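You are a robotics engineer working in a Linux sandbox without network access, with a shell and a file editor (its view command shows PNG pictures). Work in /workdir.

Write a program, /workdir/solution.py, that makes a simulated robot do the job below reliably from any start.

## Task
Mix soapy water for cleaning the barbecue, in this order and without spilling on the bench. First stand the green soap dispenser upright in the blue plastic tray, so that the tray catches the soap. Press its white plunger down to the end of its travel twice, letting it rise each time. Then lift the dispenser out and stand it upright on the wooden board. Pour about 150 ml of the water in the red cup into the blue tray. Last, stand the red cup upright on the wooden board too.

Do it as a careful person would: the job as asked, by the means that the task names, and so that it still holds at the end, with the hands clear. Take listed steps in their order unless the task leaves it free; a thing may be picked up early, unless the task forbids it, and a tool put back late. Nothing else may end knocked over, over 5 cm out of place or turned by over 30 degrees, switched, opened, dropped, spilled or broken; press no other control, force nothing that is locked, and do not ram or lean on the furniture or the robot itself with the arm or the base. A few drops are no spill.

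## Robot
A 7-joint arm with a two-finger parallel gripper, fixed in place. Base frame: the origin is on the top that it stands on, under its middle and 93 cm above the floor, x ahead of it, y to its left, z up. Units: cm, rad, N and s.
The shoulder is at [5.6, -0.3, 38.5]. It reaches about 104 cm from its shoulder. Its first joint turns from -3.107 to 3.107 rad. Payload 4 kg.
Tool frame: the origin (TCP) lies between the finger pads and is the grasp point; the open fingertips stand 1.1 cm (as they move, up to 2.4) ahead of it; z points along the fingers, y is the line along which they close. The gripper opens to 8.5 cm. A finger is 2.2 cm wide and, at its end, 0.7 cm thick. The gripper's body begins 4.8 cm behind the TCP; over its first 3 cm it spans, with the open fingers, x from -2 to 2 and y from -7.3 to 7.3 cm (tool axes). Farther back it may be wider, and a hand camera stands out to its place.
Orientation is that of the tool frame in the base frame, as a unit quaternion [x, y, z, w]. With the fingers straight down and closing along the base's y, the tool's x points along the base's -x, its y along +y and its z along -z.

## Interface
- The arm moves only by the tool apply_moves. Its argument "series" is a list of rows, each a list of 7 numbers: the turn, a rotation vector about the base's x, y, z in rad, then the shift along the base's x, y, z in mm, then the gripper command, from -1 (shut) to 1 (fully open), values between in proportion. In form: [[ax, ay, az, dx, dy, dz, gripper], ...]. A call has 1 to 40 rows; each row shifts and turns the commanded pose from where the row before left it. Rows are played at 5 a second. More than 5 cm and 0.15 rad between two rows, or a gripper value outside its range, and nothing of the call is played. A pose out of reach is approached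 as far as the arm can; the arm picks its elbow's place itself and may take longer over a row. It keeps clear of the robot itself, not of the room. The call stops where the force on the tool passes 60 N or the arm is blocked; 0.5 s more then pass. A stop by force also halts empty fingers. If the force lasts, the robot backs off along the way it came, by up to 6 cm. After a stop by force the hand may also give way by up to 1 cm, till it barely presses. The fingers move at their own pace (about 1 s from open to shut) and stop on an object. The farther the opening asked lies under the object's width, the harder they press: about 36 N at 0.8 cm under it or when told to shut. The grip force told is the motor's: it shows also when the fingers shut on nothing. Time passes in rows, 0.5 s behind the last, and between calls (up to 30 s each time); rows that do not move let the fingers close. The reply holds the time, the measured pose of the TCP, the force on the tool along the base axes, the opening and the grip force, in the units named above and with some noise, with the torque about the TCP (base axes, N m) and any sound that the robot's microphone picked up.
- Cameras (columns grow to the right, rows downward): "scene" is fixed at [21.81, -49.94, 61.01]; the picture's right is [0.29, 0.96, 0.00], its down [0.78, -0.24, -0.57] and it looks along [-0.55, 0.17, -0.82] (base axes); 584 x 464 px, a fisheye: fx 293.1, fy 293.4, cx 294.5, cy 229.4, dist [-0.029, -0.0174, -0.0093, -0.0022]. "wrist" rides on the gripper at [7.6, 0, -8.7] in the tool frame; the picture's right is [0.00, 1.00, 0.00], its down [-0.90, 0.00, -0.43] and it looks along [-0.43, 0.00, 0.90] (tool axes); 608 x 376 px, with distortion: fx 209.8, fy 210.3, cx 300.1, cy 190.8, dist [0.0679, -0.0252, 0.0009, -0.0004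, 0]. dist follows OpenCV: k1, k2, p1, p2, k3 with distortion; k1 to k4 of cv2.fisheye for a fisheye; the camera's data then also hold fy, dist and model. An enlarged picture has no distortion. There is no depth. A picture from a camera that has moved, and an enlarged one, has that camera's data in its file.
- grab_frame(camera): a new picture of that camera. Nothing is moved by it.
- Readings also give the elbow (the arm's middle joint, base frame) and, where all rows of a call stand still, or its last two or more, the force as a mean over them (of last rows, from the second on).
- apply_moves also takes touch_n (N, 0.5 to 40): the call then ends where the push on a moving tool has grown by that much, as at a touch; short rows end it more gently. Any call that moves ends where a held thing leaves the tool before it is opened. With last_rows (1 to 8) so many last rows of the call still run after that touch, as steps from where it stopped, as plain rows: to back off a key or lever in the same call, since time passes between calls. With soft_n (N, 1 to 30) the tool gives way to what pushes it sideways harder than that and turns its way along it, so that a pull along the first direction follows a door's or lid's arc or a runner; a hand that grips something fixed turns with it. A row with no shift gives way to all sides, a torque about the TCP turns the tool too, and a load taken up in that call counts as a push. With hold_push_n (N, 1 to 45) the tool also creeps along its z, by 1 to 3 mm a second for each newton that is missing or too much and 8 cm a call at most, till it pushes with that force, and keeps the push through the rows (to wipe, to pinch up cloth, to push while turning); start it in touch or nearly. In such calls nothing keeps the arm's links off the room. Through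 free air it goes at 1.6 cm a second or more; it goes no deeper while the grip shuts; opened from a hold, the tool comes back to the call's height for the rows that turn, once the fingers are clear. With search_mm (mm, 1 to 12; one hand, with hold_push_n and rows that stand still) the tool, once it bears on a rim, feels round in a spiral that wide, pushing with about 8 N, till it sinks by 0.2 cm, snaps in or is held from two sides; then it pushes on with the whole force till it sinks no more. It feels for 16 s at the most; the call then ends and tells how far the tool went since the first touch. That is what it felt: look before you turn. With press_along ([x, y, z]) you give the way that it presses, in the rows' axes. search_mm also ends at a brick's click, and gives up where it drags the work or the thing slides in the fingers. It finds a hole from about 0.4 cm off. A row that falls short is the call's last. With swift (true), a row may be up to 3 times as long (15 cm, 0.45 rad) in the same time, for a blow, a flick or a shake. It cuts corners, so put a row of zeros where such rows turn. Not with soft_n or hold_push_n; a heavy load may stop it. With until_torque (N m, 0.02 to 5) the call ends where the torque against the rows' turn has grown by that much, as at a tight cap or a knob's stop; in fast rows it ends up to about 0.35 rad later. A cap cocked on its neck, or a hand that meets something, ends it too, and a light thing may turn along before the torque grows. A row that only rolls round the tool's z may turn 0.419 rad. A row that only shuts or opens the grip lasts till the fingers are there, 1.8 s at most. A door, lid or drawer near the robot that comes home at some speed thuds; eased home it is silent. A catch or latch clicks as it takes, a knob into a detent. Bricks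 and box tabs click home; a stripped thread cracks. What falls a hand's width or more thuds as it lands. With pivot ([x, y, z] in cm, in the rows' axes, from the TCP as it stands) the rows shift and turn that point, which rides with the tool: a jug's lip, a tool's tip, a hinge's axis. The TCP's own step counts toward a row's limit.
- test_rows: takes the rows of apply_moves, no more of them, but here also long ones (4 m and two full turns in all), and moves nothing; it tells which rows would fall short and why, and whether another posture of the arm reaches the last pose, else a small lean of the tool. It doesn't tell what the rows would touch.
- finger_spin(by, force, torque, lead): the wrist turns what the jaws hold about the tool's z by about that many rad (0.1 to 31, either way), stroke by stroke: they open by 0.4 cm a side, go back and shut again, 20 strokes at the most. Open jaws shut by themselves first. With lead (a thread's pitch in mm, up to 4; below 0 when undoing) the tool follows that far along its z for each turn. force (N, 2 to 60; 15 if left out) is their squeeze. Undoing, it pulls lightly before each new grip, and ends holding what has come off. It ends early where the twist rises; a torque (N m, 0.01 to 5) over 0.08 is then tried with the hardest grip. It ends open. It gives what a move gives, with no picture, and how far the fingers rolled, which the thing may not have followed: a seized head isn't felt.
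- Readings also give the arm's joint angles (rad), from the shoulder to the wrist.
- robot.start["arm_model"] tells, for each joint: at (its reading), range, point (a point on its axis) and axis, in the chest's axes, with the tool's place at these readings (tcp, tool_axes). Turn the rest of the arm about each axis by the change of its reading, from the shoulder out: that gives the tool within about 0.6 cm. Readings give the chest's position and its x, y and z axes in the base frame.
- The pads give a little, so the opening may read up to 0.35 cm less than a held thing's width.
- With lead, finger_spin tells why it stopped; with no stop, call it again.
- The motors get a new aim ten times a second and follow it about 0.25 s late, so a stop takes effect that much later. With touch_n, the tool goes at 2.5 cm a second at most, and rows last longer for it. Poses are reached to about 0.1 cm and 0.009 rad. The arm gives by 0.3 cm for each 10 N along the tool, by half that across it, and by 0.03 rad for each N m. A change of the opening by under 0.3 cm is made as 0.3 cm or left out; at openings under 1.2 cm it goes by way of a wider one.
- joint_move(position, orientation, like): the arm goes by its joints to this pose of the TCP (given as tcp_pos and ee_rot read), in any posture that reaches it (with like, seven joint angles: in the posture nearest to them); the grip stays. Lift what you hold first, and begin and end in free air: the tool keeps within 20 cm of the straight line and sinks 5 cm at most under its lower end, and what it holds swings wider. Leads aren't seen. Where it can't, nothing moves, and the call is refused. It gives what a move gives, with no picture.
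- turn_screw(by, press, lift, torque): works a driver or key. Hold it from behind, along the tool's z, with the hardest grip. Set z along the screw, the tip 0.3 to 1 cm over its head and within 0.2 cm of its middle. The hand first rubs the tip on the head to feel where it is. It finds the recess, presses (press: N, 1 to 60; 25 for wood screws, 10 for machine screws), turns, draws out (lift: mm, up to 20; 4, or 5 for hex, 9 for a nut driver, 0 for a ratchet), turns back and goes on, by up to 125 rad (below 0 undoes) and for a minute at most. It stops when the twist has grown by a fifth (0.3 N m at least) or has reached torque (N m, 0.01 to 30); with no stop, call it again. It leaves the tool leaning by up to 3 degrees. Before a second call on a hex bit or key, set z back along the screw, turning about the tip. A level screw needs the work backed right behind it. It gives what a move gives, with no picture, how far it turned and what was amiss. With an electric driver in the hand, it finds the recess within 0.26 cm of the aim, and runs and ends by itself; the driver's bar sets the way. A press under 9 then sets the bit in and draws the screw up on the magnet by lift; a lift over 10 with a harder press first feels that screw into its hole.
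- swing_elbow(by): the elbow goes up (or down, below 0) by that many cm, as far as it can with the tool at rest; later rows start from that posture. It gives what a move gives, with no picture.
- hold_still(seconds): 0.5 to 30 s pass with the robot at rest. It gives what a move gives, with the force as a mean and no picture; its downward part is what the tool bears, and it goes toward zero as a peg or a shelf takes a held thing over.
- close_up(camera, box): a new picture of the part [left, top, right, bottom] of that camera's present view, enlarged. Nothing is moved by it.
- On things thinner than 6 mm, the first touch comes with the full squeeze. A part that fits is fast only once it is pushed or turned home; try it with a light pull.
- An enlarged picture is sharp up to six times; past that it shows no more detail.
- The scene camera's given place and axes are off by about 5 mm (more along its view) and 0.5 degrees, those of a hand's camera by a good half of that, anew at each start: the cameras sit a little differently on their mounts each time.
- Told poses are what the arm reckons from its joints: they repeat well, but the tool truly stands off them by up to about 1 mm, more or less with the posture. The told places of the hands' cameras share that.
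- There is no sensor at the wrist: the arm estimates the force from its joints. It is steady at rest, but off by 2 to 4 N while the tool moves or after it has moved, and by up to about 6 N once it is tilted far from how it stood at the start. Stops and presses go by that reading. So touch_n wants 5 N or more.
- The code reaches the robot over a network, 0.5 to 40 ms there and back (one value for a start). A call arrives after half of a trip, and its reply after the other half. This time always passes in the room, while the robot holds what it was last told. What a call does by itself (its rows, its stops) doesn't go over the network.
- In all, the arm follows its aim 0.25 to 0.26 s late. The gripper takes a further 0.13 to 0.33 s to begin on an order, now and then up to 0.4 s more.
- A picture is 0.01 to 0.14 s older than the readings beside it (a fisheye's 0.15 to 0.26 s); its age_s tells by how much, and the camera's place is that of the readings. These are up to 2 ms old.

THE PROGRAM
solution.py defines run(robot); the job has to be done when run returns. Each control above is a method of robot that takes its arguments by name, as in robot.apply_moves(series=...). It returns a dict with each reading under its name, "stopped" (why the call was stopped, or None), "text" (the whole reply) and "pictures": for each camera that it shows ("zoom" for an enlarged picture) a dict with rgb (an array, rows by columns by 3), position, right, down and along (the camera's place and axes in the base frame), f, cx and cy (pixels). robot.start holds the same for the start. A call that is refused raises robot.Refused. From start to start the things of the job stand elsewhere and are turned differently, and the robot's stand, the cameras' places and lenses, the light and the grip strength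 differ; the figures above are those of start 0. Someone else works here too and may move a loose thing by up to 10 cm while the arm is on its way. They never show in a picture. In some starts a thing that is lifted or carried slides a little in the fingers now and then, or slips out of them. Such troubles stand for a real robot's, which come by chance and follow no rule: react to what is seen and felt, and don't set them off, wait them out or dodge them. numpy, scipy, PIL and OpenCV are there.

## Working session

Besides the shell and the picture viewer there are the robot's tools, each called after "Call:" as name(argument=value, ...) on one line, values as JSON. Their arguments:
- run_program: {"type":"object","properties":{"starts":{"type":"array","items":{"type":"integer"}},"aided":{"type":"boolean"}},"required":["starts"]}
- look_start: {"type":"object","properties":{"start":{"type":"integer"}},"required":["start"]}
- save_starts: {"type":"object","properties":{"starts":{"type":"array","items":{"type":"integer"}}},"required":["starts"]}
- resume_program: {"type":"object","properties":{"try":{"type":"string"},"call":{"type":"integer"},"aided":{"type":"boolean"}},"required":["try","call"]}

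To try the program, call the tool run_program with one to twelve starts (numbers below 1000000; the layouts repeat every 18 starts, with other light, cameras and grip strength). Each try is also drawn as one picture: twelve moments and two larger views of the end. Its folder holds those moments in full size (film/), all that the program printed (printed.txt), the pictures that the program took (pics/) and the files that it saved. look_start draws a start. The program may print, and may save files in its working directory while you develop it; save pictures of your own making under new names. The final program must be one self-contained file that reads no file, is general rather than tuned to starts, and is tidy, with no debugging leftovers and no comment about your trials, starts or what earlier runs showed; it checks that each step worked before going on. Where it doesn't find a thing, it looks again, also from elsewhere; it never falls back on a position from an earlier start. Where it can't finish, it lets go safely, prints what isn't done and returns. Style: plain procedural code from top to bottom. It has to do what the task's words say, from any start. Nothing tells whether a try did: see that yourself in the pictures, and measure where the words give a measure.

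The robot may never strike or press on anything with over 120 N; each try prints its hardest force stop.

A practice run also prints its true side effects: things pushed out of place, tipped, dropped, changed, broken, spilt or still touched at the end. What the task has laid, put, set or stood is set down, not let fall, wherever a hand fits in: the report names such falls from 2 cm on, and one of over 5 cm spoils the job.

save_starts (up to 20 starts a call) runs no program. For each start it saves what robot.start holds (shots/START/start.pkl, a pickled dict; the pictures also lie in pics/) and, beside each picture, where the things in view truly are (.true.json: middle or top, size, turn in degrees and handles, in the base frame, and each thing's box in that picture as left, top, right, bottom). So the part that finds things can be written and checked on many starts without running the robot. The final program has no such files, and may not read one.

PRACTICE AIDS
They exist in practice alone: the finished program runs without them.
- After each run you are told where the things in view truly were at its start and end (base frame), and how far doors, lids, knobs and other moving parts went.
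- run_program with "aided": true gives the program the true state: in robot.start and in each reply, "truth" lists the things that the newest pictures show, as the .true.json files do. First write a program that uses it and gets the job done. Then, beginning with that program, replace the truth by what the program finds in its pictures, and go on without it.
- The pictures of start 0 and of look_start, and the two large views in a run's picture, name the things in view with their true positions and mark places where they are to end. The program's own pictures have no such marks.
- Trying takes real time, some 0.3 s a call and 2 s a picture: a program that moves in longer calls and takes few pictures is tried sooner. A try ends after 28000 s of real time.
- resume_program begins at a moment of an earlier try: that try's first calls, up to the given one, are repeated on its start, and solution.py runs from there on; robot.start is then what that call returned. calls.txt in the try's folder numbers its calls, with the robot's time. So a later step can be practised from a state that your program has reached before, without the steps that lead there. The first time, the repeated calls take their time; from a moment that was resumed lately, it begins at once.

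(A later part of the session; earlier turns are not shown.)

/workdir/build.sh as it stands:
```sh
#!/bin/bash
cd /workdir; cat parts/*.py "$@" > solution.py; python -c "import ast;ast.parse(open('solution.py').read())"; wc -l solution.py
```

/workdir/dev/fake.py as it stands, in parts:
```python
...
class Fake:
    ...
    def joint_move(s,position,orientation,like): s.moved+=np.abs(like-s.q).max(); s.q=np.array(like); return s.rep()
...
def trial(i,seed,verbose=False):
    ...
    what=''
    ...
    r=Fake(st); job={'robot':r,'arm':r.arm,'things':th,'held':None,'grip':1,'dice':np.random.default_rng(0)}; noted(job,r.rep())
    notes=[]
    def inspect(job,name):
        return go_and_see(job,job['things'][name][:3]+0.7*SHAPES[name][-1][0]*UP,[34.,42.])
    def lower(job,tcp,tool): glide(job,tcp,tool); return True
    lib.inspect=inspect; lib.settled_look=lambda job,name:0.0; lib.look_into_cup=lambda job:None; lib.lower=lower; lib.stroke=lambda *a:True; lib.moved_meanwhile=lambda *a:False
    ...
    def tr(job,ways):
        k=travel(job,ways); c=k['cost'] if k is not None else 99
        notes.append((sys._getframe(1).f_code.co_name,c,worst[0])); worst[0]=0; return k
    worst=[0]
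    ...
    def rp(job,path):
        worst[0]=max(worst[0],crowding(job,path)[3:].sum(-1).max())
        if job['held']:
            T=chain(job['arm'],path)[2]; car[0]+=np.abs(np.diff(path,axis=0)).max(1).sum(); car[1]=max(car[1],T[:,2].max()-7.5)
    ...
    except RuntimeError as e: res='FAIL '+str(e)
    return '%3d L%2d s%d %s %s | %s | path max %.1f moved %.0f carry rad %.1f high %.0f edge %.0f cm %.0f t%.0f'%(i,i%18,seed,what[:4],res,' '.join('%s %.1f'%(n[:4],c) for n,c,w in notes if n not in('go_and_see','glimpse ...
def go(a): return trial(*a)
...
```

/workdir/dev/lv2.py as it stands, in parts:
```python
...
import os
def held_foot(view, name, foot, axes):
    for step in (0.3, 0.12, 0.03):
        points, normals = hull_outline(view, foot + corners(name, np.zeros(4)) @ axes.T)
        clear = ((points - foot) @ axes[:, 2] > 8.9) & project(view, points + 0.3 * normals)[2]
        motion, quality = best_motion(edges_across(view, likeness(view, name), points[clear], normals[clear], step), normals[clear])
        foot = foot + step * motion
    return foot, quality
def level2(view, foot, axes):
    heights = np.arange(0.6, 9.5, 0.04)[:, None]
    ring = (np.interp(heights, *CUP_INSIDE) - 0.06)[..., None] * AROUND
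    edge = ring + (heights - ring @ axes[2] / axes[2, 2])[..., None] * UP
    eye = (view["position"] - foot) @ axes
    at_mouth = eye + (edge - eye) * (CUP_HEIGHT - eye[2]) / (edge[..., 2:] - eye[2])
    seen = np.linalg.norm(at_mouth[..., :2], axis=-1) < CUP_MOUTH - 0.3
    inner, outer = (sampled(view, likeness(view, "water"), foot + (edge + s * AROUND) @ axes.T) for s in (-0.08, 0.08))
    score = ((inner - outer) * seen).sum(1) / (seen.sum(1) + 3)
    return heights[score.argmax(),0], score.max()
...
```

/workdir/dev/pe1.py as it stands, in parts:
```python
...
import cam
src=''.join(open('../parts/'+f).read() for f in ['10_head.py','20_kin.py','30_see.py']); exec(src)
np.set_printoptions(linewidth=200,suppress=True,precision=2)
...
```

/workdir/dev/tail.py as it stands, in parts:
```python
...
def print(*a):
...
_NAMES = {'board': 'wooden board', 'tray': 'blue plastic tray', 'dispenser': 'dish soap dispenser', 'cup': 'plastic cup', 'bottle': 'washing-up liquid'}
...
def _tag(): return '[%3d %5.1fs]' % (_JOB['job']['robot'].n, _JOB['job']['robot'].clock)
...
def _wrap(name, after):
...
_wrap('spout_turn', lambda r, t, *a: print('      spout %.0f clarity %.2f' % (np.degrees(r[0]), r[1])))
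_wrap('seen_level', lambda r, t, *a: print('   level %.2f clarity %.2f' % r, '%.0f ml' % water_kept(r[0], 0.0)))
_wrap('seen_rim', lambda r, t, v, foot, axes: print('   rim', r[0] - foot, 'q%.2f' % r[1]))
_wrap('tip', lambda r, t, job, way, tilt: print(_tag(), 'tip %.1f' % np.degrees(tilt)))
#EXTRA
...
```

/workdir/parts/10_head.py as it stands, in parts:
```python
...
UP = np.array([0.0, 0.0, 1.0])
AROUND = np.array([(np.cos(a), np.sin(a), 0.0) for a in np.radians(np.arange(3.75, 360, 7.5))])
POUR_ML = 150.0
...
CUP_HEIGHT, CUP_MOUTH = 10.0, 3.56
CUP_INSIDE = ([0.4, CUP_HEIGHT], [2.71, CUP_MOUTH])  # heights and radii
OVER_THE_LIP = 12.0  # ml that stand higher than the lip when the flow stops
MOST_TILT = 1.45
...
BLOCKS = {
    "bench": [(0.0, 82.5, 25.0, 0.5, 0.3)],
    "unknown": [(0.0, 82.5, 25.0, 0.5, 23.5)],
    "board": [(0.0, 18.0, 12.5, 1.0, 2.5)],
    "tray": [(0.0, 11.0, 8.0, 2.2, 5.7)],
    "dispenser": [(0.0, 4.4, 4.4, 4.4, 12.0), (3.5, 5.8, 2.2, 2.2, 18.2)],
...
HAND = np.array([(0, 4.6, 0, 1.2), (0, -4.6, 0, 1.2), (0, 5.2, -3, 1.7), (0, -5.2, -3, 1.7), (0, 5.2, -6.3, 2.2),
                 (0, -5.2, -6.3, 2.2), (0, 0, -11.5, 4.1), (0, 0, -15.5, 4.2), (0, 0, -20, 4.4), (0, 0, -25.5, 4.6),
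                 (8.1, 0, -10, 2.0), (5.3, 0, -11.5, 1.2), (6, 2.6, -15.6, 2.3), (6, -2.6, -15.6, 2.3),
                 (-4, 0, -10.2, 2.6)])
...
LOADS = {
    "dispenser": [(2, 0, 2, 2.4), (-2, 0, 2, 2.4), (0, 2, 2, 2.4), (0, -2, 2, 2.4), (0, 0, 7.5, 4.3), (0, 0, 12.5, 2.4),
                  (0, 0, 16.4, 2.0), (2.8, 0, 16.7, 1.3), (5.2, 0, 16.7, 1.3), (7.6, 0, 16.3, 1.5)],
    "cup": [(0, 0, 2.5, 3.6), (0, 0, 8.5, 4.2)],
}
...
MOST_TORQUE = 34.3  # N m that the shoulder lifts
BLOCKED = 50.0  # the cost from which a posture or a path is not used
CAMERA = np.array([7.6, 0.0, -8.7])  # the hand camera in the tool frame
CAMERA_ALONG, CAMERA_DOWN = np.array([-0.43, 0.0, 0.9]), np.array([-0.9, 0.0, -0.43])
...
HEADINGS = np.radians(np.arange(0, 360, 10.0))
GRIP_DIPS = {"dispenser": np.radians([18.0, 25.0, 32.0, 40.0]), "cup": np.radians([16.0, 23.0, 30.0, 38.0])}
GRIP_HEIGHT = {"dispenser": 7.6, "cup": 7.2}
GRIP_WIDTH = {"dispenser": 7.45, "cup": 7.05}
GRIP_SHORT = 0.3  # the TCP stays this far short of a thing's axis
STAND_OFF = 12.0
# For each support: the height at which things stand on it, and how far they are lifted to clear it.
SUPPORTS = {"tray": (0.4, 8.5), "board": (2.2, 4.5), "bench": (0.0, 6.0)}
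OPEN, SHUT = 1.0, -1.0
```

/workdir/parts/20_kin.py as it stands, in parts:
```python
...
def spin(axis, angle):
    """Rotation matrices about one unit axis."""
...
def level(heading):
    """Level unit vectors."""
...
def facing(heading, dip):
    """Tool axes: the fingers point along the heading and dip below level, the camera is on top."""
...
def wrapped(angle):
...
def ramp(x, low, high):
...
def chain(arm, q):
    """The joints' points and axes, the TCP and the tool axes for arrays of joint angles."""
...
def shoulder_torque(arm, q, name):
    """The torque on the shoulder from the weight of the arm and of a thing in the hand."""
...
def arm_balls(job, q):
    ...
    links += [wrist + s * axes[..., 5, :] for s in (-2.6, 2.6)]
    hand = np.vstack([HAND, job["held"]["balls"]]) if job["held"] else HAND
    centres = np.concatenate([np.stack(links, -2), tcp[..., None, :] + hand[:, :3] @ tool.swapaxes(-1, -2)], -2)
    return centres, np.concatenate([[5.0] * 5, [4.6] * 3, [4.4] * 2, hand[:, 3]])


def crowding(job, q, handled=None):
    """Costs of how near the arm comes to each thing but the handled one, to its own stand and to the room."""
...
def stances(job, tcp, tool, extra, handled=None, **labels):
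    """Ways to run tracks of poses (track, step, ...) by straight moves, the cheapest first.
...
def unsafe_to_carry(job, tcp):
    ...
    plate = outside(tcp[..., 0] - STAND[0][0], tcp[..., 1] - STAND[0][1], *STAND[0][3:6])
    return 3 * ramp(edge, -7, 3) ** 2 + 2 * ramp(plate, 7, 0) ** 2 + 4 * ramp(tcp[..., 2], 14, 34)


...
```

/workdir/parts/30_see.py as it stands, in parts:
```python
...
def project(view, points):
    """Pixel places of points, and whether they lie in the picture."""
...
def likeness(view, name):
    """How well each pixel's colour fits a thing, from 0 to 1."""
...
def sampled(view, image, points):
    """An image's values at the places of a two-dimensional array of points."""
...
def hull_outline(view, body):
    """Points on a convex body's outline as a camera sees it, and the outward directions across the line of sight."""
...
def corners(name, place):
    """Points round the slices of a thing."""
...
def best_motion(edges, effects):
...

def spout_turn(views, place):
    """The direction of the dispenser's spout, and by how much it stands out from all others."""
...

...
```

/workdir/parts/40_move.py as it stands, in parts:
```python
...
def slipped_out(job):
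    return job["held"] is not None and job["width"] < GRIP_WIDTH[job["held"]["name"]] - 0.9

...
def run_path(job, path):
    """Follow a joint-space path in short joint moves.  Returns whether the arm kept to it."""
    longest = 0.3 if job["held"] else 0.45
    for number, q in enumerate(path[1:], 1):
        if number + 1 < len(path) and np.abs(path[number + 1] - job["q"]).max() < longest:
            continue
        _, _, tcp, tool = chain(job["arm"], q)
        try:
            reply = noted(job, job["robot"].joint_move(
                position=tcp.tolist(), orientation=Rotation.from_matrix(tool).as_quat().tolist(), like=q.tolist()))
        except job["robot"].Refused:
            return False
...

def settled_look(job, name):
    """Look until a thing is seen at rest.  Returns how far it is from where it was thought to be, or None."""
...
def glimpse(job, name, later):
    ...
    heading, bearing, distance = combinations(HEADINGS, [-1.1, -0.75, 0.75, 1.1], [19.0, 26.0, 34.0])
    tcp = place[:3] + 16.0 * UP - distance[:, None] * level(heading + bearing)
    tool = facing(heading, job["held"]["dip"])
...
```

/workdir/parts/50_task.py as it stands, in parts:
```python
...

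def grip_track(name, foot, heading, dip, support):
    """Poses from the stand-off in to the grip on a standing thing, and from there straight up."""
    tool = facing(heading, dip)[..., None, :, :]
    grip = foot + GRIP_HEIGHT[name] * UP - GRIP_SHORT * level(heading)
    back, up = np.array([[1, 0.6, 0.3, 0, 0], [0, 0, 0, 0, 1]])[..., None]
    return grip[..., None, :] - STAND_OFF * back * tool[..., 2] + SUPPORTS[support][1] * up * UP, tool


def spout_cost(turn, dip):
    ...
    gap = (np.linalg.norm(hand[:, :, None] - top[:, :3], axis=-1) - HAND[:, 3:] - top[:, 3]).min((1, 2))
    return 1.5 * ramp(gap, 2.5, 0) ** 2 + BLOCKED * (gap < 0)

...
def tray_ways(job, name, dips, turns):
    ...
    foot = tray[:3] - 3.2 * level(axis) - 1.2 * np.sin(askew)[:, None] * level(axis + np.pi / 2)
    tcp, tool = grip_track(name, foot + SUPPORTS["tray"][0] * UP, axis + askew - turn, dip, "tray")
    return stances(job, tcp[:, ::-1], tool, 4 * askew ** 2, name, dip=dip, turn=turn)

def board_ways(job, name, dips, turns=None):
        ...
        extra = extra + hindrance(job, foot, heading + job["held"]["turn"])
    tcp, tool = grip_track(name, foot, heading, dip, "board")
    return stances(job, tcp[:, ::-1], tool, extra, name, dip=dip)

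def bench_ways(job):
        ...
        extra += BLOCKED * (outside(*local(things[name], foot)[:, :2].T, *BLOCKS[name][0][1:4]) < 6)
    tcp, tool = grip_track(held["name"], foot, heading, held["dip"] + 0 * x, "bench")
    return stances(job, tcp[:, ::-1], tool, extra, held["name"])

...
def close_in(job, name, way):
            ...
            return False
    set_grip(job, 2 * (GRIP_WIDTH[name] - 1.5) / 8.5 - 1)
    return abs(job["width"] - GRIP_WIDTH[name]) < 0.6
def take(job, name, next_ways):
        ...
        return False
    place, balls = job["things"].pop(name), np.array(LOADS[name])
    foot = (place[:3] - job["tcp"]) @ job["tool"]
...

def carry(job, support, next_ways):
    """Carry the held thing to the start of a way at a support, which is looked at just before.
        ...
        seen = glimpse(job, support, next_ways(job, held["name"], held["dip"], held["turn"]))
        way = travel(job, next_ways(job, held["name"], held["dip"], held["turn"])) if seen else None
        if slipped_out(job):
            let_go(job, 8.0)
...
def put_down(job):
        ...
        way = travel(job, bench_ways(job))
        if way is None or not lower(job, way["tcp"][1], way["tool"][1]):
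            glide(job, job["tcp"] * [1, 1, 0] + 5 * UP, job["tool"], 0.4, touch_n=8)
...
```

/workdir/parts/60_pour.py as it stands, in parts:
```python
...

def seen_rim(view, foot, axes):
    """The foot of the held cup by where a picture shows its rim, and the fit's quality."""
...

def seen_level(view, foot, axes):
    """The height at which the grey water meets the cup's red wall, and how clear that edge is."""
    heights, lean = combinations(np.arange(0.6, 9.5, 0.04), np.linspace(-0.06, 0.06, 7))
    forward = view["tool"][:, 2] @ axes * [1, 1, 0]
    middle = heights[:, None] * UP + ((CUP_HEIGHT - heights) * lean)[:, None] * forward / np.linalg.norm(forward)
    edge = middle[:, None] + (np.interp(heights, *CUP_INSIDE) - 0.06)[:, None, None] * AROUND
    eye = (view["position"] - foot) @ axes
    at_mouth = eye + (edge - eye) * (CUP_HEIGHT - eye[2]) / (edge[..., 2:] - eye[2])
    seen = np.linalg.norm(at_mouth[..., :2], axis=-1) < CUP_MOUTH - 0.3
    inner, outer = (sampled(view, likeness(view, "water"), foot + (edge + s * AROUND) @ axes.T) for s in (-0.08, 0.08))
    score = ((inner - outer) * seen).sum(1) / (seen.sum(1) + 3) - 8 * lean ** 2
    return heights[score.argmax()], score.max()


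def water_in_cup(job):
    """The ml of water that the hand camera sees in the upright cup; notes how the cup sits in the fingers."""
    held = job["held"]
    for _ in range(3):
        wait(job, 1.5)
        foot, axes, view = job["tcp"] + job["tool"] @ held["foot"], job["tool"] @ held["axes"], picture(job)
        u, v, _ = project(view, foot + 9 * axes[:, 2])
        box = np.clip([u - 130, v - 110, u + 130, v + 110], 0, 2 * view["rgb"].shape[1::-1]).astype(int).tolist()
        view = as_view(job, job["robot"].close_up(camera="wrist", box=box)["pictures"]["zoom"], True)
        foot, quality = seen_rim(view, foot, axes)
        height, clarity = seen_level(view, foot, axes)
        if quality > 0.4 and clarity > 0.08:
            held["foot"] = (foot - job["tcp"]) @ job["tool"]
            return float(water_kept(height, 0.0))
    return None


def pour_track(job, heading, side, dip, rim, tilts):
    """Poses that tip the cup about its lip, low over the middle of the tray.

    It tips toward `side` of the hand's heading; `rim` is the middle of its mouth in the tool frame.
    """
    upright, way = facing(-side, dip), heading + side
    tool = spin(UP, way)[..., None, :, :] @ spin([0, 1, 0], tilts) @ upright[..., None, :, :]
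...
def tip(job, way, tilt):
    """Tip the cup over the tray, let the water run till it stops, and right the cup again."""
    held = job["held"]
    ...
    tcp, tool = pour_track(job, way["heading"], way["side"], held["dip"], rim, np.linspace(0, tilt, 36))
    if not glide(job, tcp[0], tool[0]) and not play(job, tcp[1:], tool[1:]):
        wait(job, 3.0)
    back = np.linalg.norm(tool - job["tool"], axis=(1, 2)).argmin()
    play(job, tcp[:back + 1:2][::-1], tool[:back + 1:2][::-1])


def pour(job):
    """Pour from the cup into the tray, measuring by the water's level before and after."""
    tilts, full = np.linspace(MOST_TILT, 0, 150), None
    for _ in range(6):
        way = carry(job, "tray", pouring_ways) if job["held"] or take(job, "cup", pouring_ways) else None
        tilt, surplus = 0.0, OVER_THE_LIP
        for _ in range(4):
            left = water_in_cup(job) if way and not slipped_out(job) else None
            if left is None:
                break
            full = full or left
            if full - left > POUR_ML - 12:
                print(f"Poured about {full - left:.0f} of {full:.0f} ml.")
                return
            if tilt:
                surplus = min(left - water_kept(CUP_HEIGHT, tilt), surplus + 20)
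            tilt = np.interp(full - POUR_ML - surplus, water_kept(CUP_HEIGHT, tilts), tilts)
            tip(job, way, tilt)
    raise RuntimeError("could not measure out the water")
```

```bash
cd /workdir && cp -r parts /tmp/parts_v20 && python - <<'EOF'
import re
def sub(f,a,b,cnt=1):
    s=open('parts/'+f).read(); assert s.count(a)>=1,(f,a); open('parts/'+f,'w').write(s.replace(a,b) if cnt==0 else s.replace(a,b,cnt))
H,K,S,M,T,P='10_head.py','20_kin.py','30_see.py','40_move.py','50_task.py','60_pour.py'
sub(H,'''GRIP_DIPS = {"dispenser": np.radians([18.0, 25.0, 32.0, 40.0]),''','''GRIP_DIPS = {"dispenser": np.radians([17.0, 22.0, 27.0, 33.0]),''')
sub(H,'''GRIP_WIDTH = {"dispenser": 7.45, "cup": 7.05}
''','''GRIP_WIDTH = {"dispenser": 7.45, "cup": 7.05}
LEAST_WIDTH = {"dispenser": 6.9, "cup": 5.8}  # at a smaller opening the thing is no longer in the fingers
''')
sub(H,'''"board": (2.2, 4.5), "bench": (0.0, 6.0)}''','''"board": (2.2, 4.5), "bench": (0.0, 5.5)}''')
sub(K,'''    hand = np.vstack([HAND, job["held"]["balls"]]) if job["held"] else HAND
''','''    hand, held = HAND, job["held"]
    if held:
        load = np.array(LOADS[held["name"]])
        hand = np.vstack([HAND, np.column_stack([held["foot"] + load[:, :3] @ held["axes"].T, load[:, 3]])])
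''')
sub(K,'4 * ramp(tcp[..., 2], 14, 34)','4 * ramp(tcp[..., 2], 13, 33)')
sub(S,'''def spout_turn(views, place):''','''def held_foot(view, name, foot, axes):
    """The foot of a held thing by where a picture shows its rim or shoulder, and the fit's quality."""
    qualities = []
    for step in (0.3, 0.12, 0.03):
        points, normals = hull_outline(view, foot + corners(name, np.zeros(4)) @ axes.T)
        upper = ((points - foot) @ axes[:, 2] > 8.9) & project(view, points + 0.3 * normals)[2]
        if upper.sum() < 10:
            return foot, 0.0
        edges = edges_across(view, likeness(view, name), points[upper], normals[upper], step)
        motion, quality = best_motion(edges, normals[upper])
        foot = foot + step * motion
        qualities.append(quality)
    return foot, np.mean(qualities)


def spout_turn(views, place):''')
sub(M,'''job["width"] < GRIP_WIDTH[job["held"]["name"]] - 0.9''','''job["width"] < LEAST_WIDTH[job["held"]["name"]]''')
sub(M,'''    longest = 0.3 if job["held"] else 0.45
    for number, q in enumerate(path[1:], 1):
        if number + 1 < len(path) and np.abs(path[number + 1] - job["q"]).max() < longest:
            continue
        _, _, tcp, tool = chain(job["arm"], q)
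        try:
            reply = noted(job, job["robot"].joint_move(
                position=tcp.tolist(), orientation=Rotation.from_matrix(tool).as_quat().tolist(), like=q.tolist()))
''','''    _, _, tcp, tool = chain(job["arm"], path)
    most_turn, most_shift = (0.3, 9.0) if job["held"] else (0.45, np.inf)
    for i, q in enumerate(path[1:], 1):
        if (i + 1 < len(path) and np.abs(path[i + 1] - job["q"]).max() < most_turn
                and np.linalg.norm(tcp[i + 1] - job["tcp"]) < most_shift):
            continue
        try:
            reply = noted(job, job["robot"].joint_move(
                position=tcp[i].tolist(), orientation=Rotation.from_matrix(tool[i]).as_quat().tolist(), like=q.tolist()))
''')
sub(M,'''def settled_look(job, name):''','''def look_at_load(job):
    """Note how far the held thing has slid in the fingers.  Returns the height of its foot."""
    held, view = job["held"], picture(job)
    foot, axes = job["tcp"] + job["tool"] @ held["foot"], job["tool"] @ held["axes"]
    fits = [held_foot(view, held["name"], foot - slide * axes[:, 2], axes) for slide in (0.0, 2.2)]
    foot, _ = max(fits + [(foot, 0.28)], key=lambda fit: fit[1])
    held["foot"] = (foot - job["tcp"]) @ job["tool"]
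    return foot[2]


def settled_look(job, name):''')
sub(M,'place[:3] + 16.0 * UP - distance','place[:3] + 14.0 * UP - distance')

sub(T,'''def grip_track(name, foot, heading, dip, support):
    """Poses from the stand-off in to the grip on a standing thing, and from there straight up."""
    tool = facing(heading, dip)[..., None, :, :]
    grip = foot + GRIP_HEIGHT[name] * UP - GRIP_SHORT * level(heading)
    back, up = np.array([[1, 0.6, 0.3, 0, 0], [0, 0, 0, 0, 1]])[..., None]
    return grip[..., None, :] - STAND_OFF * back * tool[..., 2] + SUPPORTS[support][1] * up * UP, tool
''','''def grip_track(name, foot, heading, dip, support, held=None):
    """Poses from the stand-off in to the grip on a standing thing, and from there straight up."""
    tool = facing(heading, dip)
    grip = foot - tool @ held["foot"] if held else foot + GRIP_HEIGHT[name] * UP - GRIP_SHORT * level(heading)
    back, up = np.array([[1, 0.6, 0.3, 0, 0], [0, 0, 0, 0, 1]])[..., None]
    tool = tool[..., None, :, :]
    return grip[..., None, :] - STAND_OFF * back * tool[..., 2] + SUPPORTS[support][1] * up * UP, tool
''')
sub(T,'''    return 1.5 * ramp(gap, 2.5, 0) ** 2 + BLOCKED * (gap < 0)''','''    over_the_hand = ramp(np.abs(wrapped(turn)), 1.3, 2.2)  # there it would catch if the dispenser slid
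    return 1.5 * ramp(gap, 2.5, 0) ** 2 + BLOCKED * (gap < 0) + 1.5 * over_the_hand''')
sub(T,'''    tcp, tool = grip_track(name, foot + SUPPORTS["tray"][0] * UP, axis + askew - turn, dip, "tray")
    return stances(job, tcp[:, ::-1], tool, 4 * askew ** 2, name, dip=dip, turn=turn)''','''    foot = foot + SUPPORTS["tray"][0] * UP
    tcp, tool = grip_track(name, foot, axis + askew - turn, dip, "tray", job["held"])
    return stances(job, tcp[:, ::-1], tool, 4 * askew ** 2, name, dip=dip, turn=turn, foot=foot)''')
sub(T,'''    tcp, tool = grip_track(name, foot, heading, dip, "board")
    return stances(job, tcp[:, ::-1], tool, extra, name, dip=dip)''','''    tcp, tool = grip_track(name, foot, heading, dip, "board", job["held"])
    return stances(job, tcp[:, ::-1], tool, extra, name, dip=dip, foot=foot)''')
sub(T,'''held["dip"] + 0 * x, "bench")
    return stances(job, tcp[:, ::-1], tool, extra, held["name"])''','''held["dip"] + 0 * x, "bench", held)
    return stances(job, tcp[:, ::-1], tool, extra, held["name"], foot=foot)''')
sub(T,'''    set_grip(job, 2 * (GRIP_WIDTH[name] - 1.5) / 8.5 - 1)''','''    set_grip(job, 2 * (LEAST_WIDTH[name] - 0.3) / 8.5 - 1)''')
s=open('parts/'+T).read()
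a=s.index('    place, balls = job["things"].pop(name)'); b=s.index('def carry(')
s=s[:a]+'''    place = job["things"].pop(name)
    job["held"] = {"name": name, "dip": way["dip"], "turn": way["turn"], "axes": job["tool"].T @ spin(UP, place[3]),
                   "foot": (place[:3] - job["tcp"]) @ job["tool"]}
    # At the end of its reach the arm has to draw a thing nearer before it can lift it.
    nearer = 3 * max(shoulder_torque(job["arm"], job["q"], name) - MOST_TORQUE, 0) * level(way["heading"])
    lift = SUPPORTS[support_at(job, place)][1]
    clear = job["tcp"] + lift * UP - nearer
    if nearer.any():
        glide(job, job["tcp"] + UP - nearer, way["tool"][0], 0.6)
    if not slipped_out(job):
        glide(job, clear, way["tool"][0], 1.0)
    if not slipped_out(job) and look_at_load(job) > place[2] + lift - 1.5:
        return True
    lower(job, place[:3] - nearer, way["tool"][0])
    let_go(job)
    return False


def lower(job, foot, tool):
    """Lower the held thing till it stands with its foot at a place.  Returns whether it does."""
    if slipped_out(job):
        return False
    look_at_load(job)
    tcp = foot - tool @ job["held"]["foot"]
    glide(job, np.append(tcp[:2], job["tcp"][2]), tool, 0.5)
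    if job["tcp"][2] > tcp[2] + 2.5:
        glide(job, tcp + 2.0 * UP, tool, 0.5, touch_n=8)
    # The force reading drifts while the arm moves, so a touch counts once the thing is low enough or goes no lower.
    for _ in range(6):
        before = job["tcp"][2]
        if slipped_out(job) or not glide(job, tcp - 2.0 * UP, tool, 0.25, touch_n=6) or slipped_out(job):
            return False
        if job["tcp"][2] < tcp[2] + 0.1:
            return True
        if before - job["tcp"][2] < 0.3:
            return look_at_load(job) < foot[2] + 1.2
    return False


'''+s[b:]
open('parts/'+T,'w').write(s)
sub(T,'''        way = travel(job, next_ways(job, held["name"], held["dip"], held["turn"])) if seen else None
''','''        if seen:
            look_at_load(job)
        way = travel(job, next_ways(job, held["name"], held["dip"], held["turn"])) if seen else None
''')
sub(T,'lower(job, way["tcp"][1], way["tool"][1])','lower(job, way["foot"], way["tool"][1])',0)

s=open('parts/'+P).read()
a=s.index('def seen_rim('); b=s.index('def pour_track(')
s=s[:a]+'''def seen_level(view, foot, axes):
    """The height at which the grey water meets the cup's red wall, and how clear that edge is."""
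    heights = np.arange(0.6, 9.5, 0.04)
    ring = (np.interp(heights, *CUP_INSIDE) - 0.06)[:, None, None] * AROUND
    edge = ring + (heights[:, None] - ring @ axes[2] / axes[2, 2])[..., None] * UP
    eye = (view["position"] - foot) @ axes
    at_mouth = eye + (edge - eye) * (CUP_HEIGHT - eye[2]) / (edge[..., 2:] - eye[2])
    seen = np.linalg.norm(at_mouth[..., :2], axis=-1) < CUP_MOUTH - 0.3
    inner, outer = (sampled(view, likeness(view, "water"), foot + (edge + s * AROUND) @ axes.T) for s in (-0.08, 0.08))
    score = ((inner - outer) * seen).sum(1) / (seen.sum(1) + 3)
    return heights[score.argmax()], score.max()


def water_in_cup(job):
    """The ml of water that the hand camera sees in the held cup, or None, and how far the cup leans forward."""
    for _ in range(3):
        wait(job, 1.5)
        if slipped_out(job):
            break
        look_at_load(job)
        upright = job["tool"] @ job["held"]["axes"]
        rim = job["tcp"] + job["tool"] @ job["held"]["foot"] + CUP_HEIGHT * upright[:, 2]
        u, v, _ = project(job["view"], rim - upright[:, 2])
        box = np.clip([u - 130, v - 110, u + 130, v + 110], 0, 2 * job["view"]["rgb"].shape[1::-1]).astype(int)
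        view = as_view(job, job["robot"].close_up(camera="wrist", box=box.tolist())["pictures"]["zoom"], True)
        readings = []
        for lean in np.radians(np.arange(-4.0, 17.0)):
            axes = spin(job["tool"][:, 1], -lean) @ upright
            foot, quality = held_foot(view, "cup", rim - CUP_HEIGHT * axes[:, 2], axes)
            readings.append((quality, *seen_level(view, foot, axes), lean))
        quality, height, clarity, lean = max(readings, key=lambda reading: 3 * reading[0] + reading[2])
        if quality > 0.5 and clarity > 0.08:
            return float(water_kept(height, 0.0)), lean
    return None, 0.0


'''+s[b:]
a=s.index('def pour(job)')
s=s[:a]+'''def pour(job):
    """Pour from the cup into the tray, measuring by the water's level before and after."""
    tilts, full, poured = np.linspace(MOST_TILT, 0, 150), None, False
    for _ in range(6):
        way = carry(job, "tray", pouring_ways) if job["held"] or take(job, "cup", pouring_ways) else None
        tilt, surplus = 0.0, OVER_THE_LIP
        for _ in range(4 if way else 0):
            left, lean = water_in_cup(job)
            if left is None:
                break
            full = full or left
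            if full - left > POUR_ML - 12:
                print(f"Poured about {full - left:.0f} of {full:.0f} ml.")
                return
            if tilt:
                surplus = min(left - water_kept(CUP_HEIGHT, tilt), surplus + 20)
            tilt = np.interp(full - POUR_ML - surplus, water_kept(CUP_HEIGHT, tilts), tilts)
            poured = tip(job, way, tilt - lean * np.cos(way["side"]))
        if poured:
            print("Poured by the cup's tilt; the level afterwards did not confirm the amount.")
            return
    raise RuntimeError("could not measure out the water")
'''
s=s.replace('''    if not glide(job, tcp[0], tool[0]) and not play(job, tcp[1:], tool[1:]):
        wait(job, 3.0)
''','''    tipped = not glide(job, tcp[0], tool[0]) and not play(job, tcp[1:], tool[1:])
    if tipped:
        wait(job, 3.0)
''').replace('''tool[:back + 1:2][::-1])
''','''tool[:back + 1:2][::-1])
    return tipped
''').replace('''and right the cup again."""''','''and right the cup again.  Returns whether it did."""''')
open('parts/'+P,'w').write(s)
sub(M,'''    held, view = job["held"], picture(job)
''','''    held, job["view"] = job["held"], picture(job)
''')
sub(M,'''held_foot(view, held["name"], foot - slide''','''held_foot(job["view"], held["name"], foot - slide''')
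EOF
cat > /tmp/fk.py <<'EOF'
s=open('/workdir/dev/fake.py').read()
s=s.replace("def lower(job,tcp,tool): glide(job,tcp,tool); return True","def lower(job,foot,tool): glide(job,foot-tool@job['held']['foot'],tool); return True\n    W=[200,50]\n    lib.water_in_cup=lambda job:(W.pop(0),0.); lib.look_at_load=lambda job:99\n    def pic(job,camera='wrist'):\n        T=job['tool']; d=dict(st['pictures']['wrist']); d.update(position=job['tcp']+T@CAMERA,right=T[:,1],down=T@CAMERA_DOWN,along=T@CAMERA_ALONG); return as_view(job,d,False)\n    lib.picture=pic; lib.print=lambda *a:None")
s=s.replace("notes.append((sys._getframe(1).f_code.co_name,c,worst[0]))","notes.append((sys._getframe(1).f_code.co_name+('' if k is None or 'turn' not in k or 'heading' not in k else ''),c,worst[0])); k is not None and 'turn' in k and 'heading' in k and grips.append('%.0f/%.0f'%(np.degrees(k['dip']),np.degrees(wrapped(k['turn']))))")
s=s.replace("    notes=[]","    notes=[]; grips=[]").replace("| path max","| %s | pmax").replace("if n not in('go_and_see','glimpse') or c>50),","if n not in('go_and_see','glimpse') or c>50),' '.join(grips[:2]),")
s=s.replace("' '.join('%s %.1f'%(n[:4],c)","' '.join('%s%.1f'%(n[:1],c)").replace("moved %.0f carry rad %.1f high %.0f edge %.0f cm %.0f","mv %.0f rad %.1f hi %.0f edge %.0f cm %.0f")
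open('/workdir/dev/fake.py','w').write(s)
EOF
python /tmp/fk.py; cd dev; OMP_NUM_THREADS=1 timeout 560 python fake.py "[(i,0) for i in range(18)]" 2>&1 | tail -30
```

```text
  0 L 0 s0  ok | t6.7 c2.5 p1.3 t3.4 c1.2 t4.0 c2.1 c1.0 | 33/9 33/107 | pmax 1.4 mv 36 rad 16.0 hi 10 edge -4 cm 542 t29
  1 L 1 s0  ok | t2.7 c0.6 p0.7 t2.0 c2.0 t3.2 c2.4 c0.8 | 27/-103 27/-74 | pmax 0.9 mv 19 rad 8.9 hi 9 edge -5 cm 293 t20
  2 L 2 s0  ok | t3.5 c1.3 p0.0 t2.1 c2.6 t4.4 c2.9 c1.6 | 33/-58 27/-12 | pmax 1.2 mv 27 rad 14.0 hi 9 edge -4 cm 499 t20
  3 L 3 s0  ok | t2.2 c0.6 p0.6 t3.1 c2.4 t4.0 c3.0 c1.0 | 27/85 22/77 | pmax 70.9 mv 21 rad 10.0 hi 9 edge -5 cm 384 t15
  4 L 4 s0  ok | t2.7 c1.0 p0.8 t2.3 c1.2 t3.5 c2.3 c0.8 | 33/-74 27/-48 | pmax 1.5 mv 21 rad 10.1 hi 9 edge -5 cm 294 t17
  5 L 5 s0  ok | t2.0 c0.7 p0.7 t1.7 c1.0 t3.1 c2.4 c0.5 | 27/16 27/-22 | pmax 92.4 mv 19 rad 8.9 hi 9 edge -4 cm 341 t29
  6 L 6 s0  ok | t2.3 c1.2 p0.5 t2.0 c0.7 t3.2 c2.2 c0.6 | 33/32 27/5 | pmax 1.0 mv 20 rad 10.1 hi 9 edge -4 cm 386 t16
  7 L 7 s0  ok | t4.7 c1.6 p1.3 t3.9 c1.6 t5.6 c3.1 c0.8 | 33/-111 33/-94 | pmax 1.0 mv 27 rad 12.3 hi 10 edge -4 cm 346 t31
  8 L 8 s0  ok | t3.3 c0.9 p0.9 t2.8 c1.2 t3.3 c2.5 c0.2 | 33/-120 27/-112 | pmax 1.1 mv 22 rad 15.2 hi 9 edge -2 cm 442 t16
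  9 L 9 s0  ok | t4.5 c1.4 p1.0 t3.3 c1.6 t4.6 c3.1 c0.3 | 33/102 33/-20 | pmax 113.8 mv 33 rad 14.5 hi 9 edge -3 cm 436 t29
 10 L10 s0  ok | t2.6 c0.8 p0.0 t2.0 c1.1 t2.8 c1.9 c0.1 | 33/-34 27/-31 | pmax 85.9 mv 18 rad 12.7 hi 9 edge -8 cm 424 t17
 11 L11 s0  ok | t2.5 c0.6 p0.1 t2.0 c1.4 t2.8 c2.1 c0.8 | 33/-67 27/-62 | pmax 0.7 mv 21 rad 9.5 hi 9 edge -4 cm 351 t14
 12 L12 s0  ok | t3.3 c0.9 p0.5 t2.2 c2.0 t5.8 c2.4 c0.8 | 22/-68 27/-71 | pmax 96.9 mv 32 rad 13.9 hi 9 edge -6 cm 523 t14
 13 L13 s0  ok | t2.5 c1.0 p0.5 t2.0 c1.6 t3.6 c2.2 c0.8 | 27/-69 22/-27 | pmax 101.2 mv 29 rad 12.3 hi 10 edge -4 cm 441 t17
 14 L14 s0  ok | t4.1 c0.8 p1.9 t2.3 c1.0 t4.8 c3.3 c0.5 | 33/93 27/75 | pmax 1.0 mv 21 rad 10.2 hi 9 edge -5 cm 303 t21
 15 L15 s0  ok | t3.9 c0.8 p0.9 t2.0 c2.1 t2.9 c2.4 c0.4 | 33/-108 27/-71 | pmax 80.6 mv 24 rad 15.0 hi 9 edge -6 cm 384 t15
 16 L16 s0  ok | t3.3 c1.0 p0.0 t2.9 c4.1 t3.9 c2.9 c1.7 | 33/13 33/22 | pmax 0.7 mv 26 rad 8.7 hi 9 edge -7 cm 295 t13
 17 L17 s0  ok | t2.0 c1.1 p0.5 t2.1 c2.5 t4.4 c2.5 c1.3 | 27/39 27/-69 | pmax 54.9 mv 37 rad 17.1 hi 9 edge -2 cm 479 t12
```

```bash
cd /workdir/dev && python - <<'EOF'
s=open('fake.py').read()
s=s.replace("        worst[0]=max(worst[0],crowding(job,path)[3:].sum(-1).max())\n","""        C=crowding(job,path); worst[0]=max(worst[0],C[3:].sum(-1).max())
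        if C[3:].sum(-1).max()>5:
            names=['plate','col','mast','blind']+[n for n in job['things'] for _ in BLOCKS[n]]+['self','ends','top','net','furn','over']; j=C[3:].max(0).argmax()
            print('   ',i,sys._getframe(3).f_code.co_name,names[j],job['held'] and job['held']['name'],C[::3,j].round(1))
""")
open('fake.py','w').write(s)
EOF
OMP_NUM_THREADS=1 timeout 560 python fake.py "[(i,0) for i in (3,5,9,10,12,13,15,17)]" 2>&1 | grep '^  '| grep -v ' ok '
```

```text
    3 go_and_see net None [100.2  70.8  62.1   0.6   0.    0.    0.    0.    0.    0.    0. ]
    9 go_and_see net None [127.  113.6  95.6  61.6   0.3   0.    0.    0.    0.    0.    0. ]
    12 go_and_see net None [116.2  96.8  71.1  51.    0.3   0.    0.    0.    0.    0.    0. ]
    15 go_and_see net None [93.9 80.6 66.8  1.   0.4  0.1  0.   0.   0.   0.   0. ]
    5 go_and_see net None [100.8  91.4  64.8  52.9   0.2   0.    0.    0.    0.    0.    0. ]
    10 go_and_see net None [101.5  85.9  55.    0.2   0.    0.    0.    0.    0.    0.    0. ]
    13 go_and_see net None [120.7 101.2  79.4  55.7   0.3   0.    0.    0.    0.    0.    0. ]
    17 go_and_see net None [71.3 54.5  0.6  0.3  0.   0.   0.   0.   0.   0.   0. ]
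```

```bash
cd /workdir && python - <<'EOF'
s=open('dev/tail.py').read()
a=s.index("_wrap('seen_level'"); b=s.index("_wrap('tip'")
s=s[:a]+'''_wrap('water_in_cup', lambda r, t, job: print(_tag(), 'water', r[0] and round(r[0]), 'lean %.0f' % np.degrees(r[1]), 'true tilt', _TRUTH.get('plastic cup', {}).get('tilt')))
def _load(r, t, job):
    h = job['held']; T = _TRUTH.get(_NAMES[h['name']])
    print(_tag(), 'load grip %.1f foot z %.1f' % (-h['foot'] @ h['axes'][:, 2], r), *(('true %.1f tilt' % T['foot_top_z'][0], T['tilt']) if T else ()))
_wrap('look_at_load', _load)
'''+s[b:]
open('dev/tail.py','w').write(s)
EOF
./build.sh dev/tail.py
```

```text
1341 solution.py
```

Call:
run_program(starts=[5,11,13,15,16,17,4,7], aided=true)

```text
start 5: the program ran to its end; ended at 359 s after 255 calls; force stops 0; side effects: none; picture: runs/021_start5/film.png
truly, at the start (base frame, cm): dish soap dispenser middle [46.4, 30.5, 6.6], turned -164.0 degrees; blue plastic tray middle [25.5, 46.9, 2.8], turned 128.0 degrees; dish soap pump middle [46.0, 31.7, 16.5], slid to -0.0 (shut 0.0, open 1.3); wooden board middle [54.4, 69.1, 1.1], turned 94.0 degrees; plastic cup middle [4.9, 45.9, 5.0], turned 33.0 degrees
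truly, at the end (base frame, cm): dish soap dispenser middle [54.7, 58.4, 8.8], turned 118.0 degrees; blue plastic tray middle [25.5, 46.9, 2.8], turned 128.0 degrees; dish soap pump middle [55.8, 59.0, 18.7], slid to -0.0 (shut 0.0, open 1.3); wooden board middle [54.4, 69.1, 1.1], turned 94.0 degrees; plastic cup middle [48.2, 74.4, 7.2], turned -91.0 degrees
truly, parts that move: dish soap pump slides from 0 (shut) to 13 (open) mm: -0 at the start, -0 to 13 on the way, -0 at the end
Poured about 152 of 202 ml.
All steps are done.

start 11: the program ran to its end; ended at 312 s after 213 calls; force stops 0; side effects: none; picture: runs/021_start11/film.png
truly, at the start (base frame, cm): dish soap dispenser middle [23.1, -19.7, 6.6], turned 83.0 degrees; blue plastic tray middle [52.3, -19.0, 2.8], turned 168.0 degrees; dish soap pump middle [24.3, -19.9, 16.5], slid to -0.0 (shut 0.0, open 1.3); wooden board middle [73.5, -58.2, 1.1], turned -108.0 degrees; plastic cup middle [37.2, 6.4, 5.0], turned 88.0 degrees
truly, at the end (base frame, cm): dish soap dispenser middle [72.6, -46.0, 8.8], turned 20.0 degrees; blue plastic tray middle [52.4, -19.0, 2.8], turned 168.0 degrees; dish soap pump middle [73.0, -47.2, 18.7], slid to -0.0 (shut 0.0, open 1.3); wooden board middle [73.5, -58.2, 1.1], turned -108.0 degrees; plastic cup middle [67.0, -61.7, 7.2], turned -54.0 degrees
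truly, parts that move: dish soap pump slides from 0 (shut) to 13 (open) mm: -0 at the start, -0 to 13 on the way, -0 at the end
Poured about 168 of 198 ml.
All steps are done.

start 13: the program ran to its end; ended at 366 s after 262 calls; force stops 0; side effects: none; picture: runs/021_start13/film.png
truly, at the start (base frame, cm): dish soap dispenser middle [95.8, 15.3, 6.6], turned 31.0 degrees; blue plastic tray middle [76.9, 3.9, 2.8], turned 127.0 degrees; dish soap pump middle [96.4, 14.2, 16.5], slid to -0.0 (shut 0.0, open 1.3); wooden board middle [31.0, -1.1, 1.1], turned 108.0 degrees; plastic cup middle [99.4, -7.2, 5.0], turned 27.0 degrees
truly, at the end (base frame, cm): dish soap dispenser middle [34.7, -11.0, 8.8], turned -37.0 degrees; blue plastic tray middle [77.0, 3.9, 2.8], turned 127.0 degrees; dish soap pump middle [34.0, -11.9, 18.7], slid to -0.0 (shut 0.0, open 1.3); wooden board middle [31.0, -1.1, 1.1], turned 108.0 degrees; plastic cup middle [27.5, 9.3, 7.2], turned 175.0 degrees
truly, parts that move: dish soap pump slides from 0 (shut) to 13 (open) mm: -0 at the start, -0 to 13 on the way, -0 at the end; top bench drawer slides from 0 (shut) to 330 (open) mm: 0 at the start, 0 to 0 on the way, 0 at the end
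Poured about 147 of 207 ml.
All steps are done.

start 15: the program ran to its end; ended at 202 s after 159 calls; force stops 0; side effects: none; picture: runs/021_start15/film.png
truly, at the start (base frame, cm): dish soap dispenser middle [58.3, 44.3, 6.6], turned 2.0 degrees; blue plastic tray middle [35.0, 43.9, 2.8], turned -141.0 degrees; dish soap pump middle [58.4, 43.1, 16.5], slid to -0.0 (shut 0.0, open 1.3); wooden board middle [35.5, 7.9, 1.1], turned -139.0 degrees; plastic cup middle [63.5, 55.7, 5.0], turned 73.0 degrees
truly, at the end (base frame, cm): dish soap dispenser middle [21.4, 31.9, 6.6], turned 141.0 degrees; blue plastic tray middle [33.0, 45.1, 2.8], turned -131.0 degrees; dish soap pump middle [22.1, 32.8, 16.5], slid to -0.0 (shut 0.0, open 1.3); wooden board middle [35.5, 7.9, 1.1], turned -139.0 degrees; plastic cup middle [63.5, 55.7, 5.0], turned 73.0 degrees
truly, parts that move: dish soap pump slides from 0 (shut) to 13 (open) mm: -0 at the start, -0 to -0 on the way, -0 at the end
Stopped: could not bring the dispenser to the tray. Not done: stand the dispenser in the tray; press its plunger twice; stand the dispenser on the board; pour the water into the tray; stand the cup on the board.

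start 16: the program ran to its end; ended at 345 s after 241 calls; force stops 0; side effects: none; picture: runs/021_start16/film.png
truly, at the start (base frame, cm): dish soap dispenser middle [46.2, -18.0, 6.6], turned -17.0 degrees; blue plastic tray middle [49.8, -41.8, 2.8], turned 126.0 degrees; dish soap pump middle [45.8, -19.2, 16.5], slid to -0.0 (shut 0.0, open 1.3); wooden board middle [76.9, -69.3, 1.1], turned 161.0 degrees; plastic cup middle [25.7, -21.3, 5.0], turned -45.0 degrees
truly, at the end (base frame, cm): dish soap dispenser middle [73.8, -62.4, 8.8], turned 83.0 degrees; blue plastic tray middle [49.9, -41.8, 2.8], turned 126.0 degrees; dish soap pump middle [75.0, -62.6, 18.7], slid to -0.0 (shut 0.0, open 1.3); wooden board middle [76.9, -69.3, 1.1], turned 161.0 degrees; plastic cup middle [64.9, -70.9, 7.2], turned -165.0 degrees; top bench drawer middle [72.2, -70.6, -19.9], slid to 0.0 (shut 0.0, open 33.0)
truly, parts that move: dish soap pump slides from 0 (shut) to 13 (open) mm: -0 at the start, -0 to 13 on the way, -0 at the end; top bench drawer slides from 0 (shut) to 330 (open) mm: 0 at the start, 0 to 0 on the way, 0 at the end
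Poured about 142 of 205 ml.
All steps are done.

start 17: the program ran to its end; ended at 330 s after 240 calls; force stops 0; side effects: none; picture: runs/021_start17/film.png
truly, at the start (base frame, cm): dish soap dispenser middle [90.1, 2.2, 6.6], turned 119.0 degrees; blue plastic tray middle [55.3, 10.4, 2.8], turned -179.0 degrees; dish soap pump middle [91.2, 2.8, 16.5], slid to -0.0 (shut 0.0, open 1.3); wooden board middle [27.8, -10.5, 1.1], turned -80.0 degrees; plastic cup middle [95.5, -13.7, 5.0], turned 130.0 degrees
truly, at the end (base frame, cm): dish soap dispenser middle [28.3, -15.7, 8.8], turned 28.0 degrees; blue plastic tray middle [55.3, 10.4, 2.8], turned -179.0 degrees; dish soap pump middle [28.9, -16.8, 18.7], slid to -0.0 (shut 0.0, open 1.3); wooden board middle [27.8, -10.5, 1.1], turned -80.0 degrees; plastic cup middle [26.3, 1.1, 7.2], turned -33.0 degrees
truly, parts that move: dish soap pump slides from 0 (shut) to 13 (open) mm: -0 at the start, -0 to 13 on the way, -0 at the end
Poured about 148 of 204 ml.
All steps are done.

start 4: the program ran to its end; ended at 328 s after 234 calls; force stops 0; side effects: none; picture: runs/021_start4/film.png
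truly, at the start (base frame, cm): dish soap dispenser middle [24.2, 18.8, 6.6], turned -44.0 degrees; blue plastic tray middle [28.1, 53.3, 2.8], turned -38.0 degrees; dish soap pump middle [23.3, 17.9, 16.5], slid to -0.0 (shut 0.0, open 1.3); wooden board middle [57.6, 72.7, 1.1], turned -88.0 degrees; plastic cup middle [20.0, 40.0, 5.0], turned -8.0 degrees
truly, at the end (base frame, cm): dish soap dispenser middle [57.9, 62.1, 8.8], turned 74.0 degrees; blue plastic tray middle [28.1, 53.4, 2.8], turned -38.0 degrees; dish soap pump middle [59.1, 61.8, 18.7], slid to -0.0 (shut 0.0, open 1.3); wooden board middle [57.6, 72.7, 1.1], turned -88.0 degrees; plastic cup middle [51.1, 77.6, 7.2], turned -129.0 degrees
truly, parts that move: dish soap pump slides from 0 (shut) to 13 (open) mm: -0 at the start, -0 to 13 on the way, -0 at the end; top bench drawer slides from 0 (shut) to 330 (open) mm: 0 at the start, 0 to 0 on the way, 0 at the end
stop 32 the held thing left the tool; the comman
Poured about 148 of 205 ml.
All steps are done.

start 7: the program ran to its end; ended at 375 s after 264 calls; force stops 0; side effects: none; picture: runs/021_start7/film.png
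truly, at the start (base frame, cm): dish soap dispenser middle [1.9, 49.2, 6.6], turned 119.0 degrees; blue plastic tray middle [28.1, 13.7, 2.8], turned 132.0 degrees; dish soap pump middle [3.0, 49.8, 16.5], slid to -0.0 (shut 0.0, open 1.3); wooden board middle [17.3, -35.9, 1.1], turned 167.0 degrees; plastic cup middle [21.1, 44.0, 5.0], turned -91.0 degrees
truly, at the end (base frame, cm): dish soap dispenser middle [6.7, -34.3, 8.8], turned 151.0 degrees; blue plastic tray middle [28.1, 13.7, 2.8], turned 132.0 degrees; dish soap pump middle [7.3, -33.2, 18.7], slid to -0.0 (shut 0.0, open 1.3); wooden board middle [17.3, -35.9, 1.1], turned 167.0 degrees; plastic cup middle [22.3, -37.7, 7.2], turned -38.0 degrees
truly, parts that move: dish soap pump slides from 0 (shut) to 13 (open) mm: -0 at the start, -0 to 13 on the way, -0 at the end
Poured about 145 of 198 ml.
All steps are done.
```

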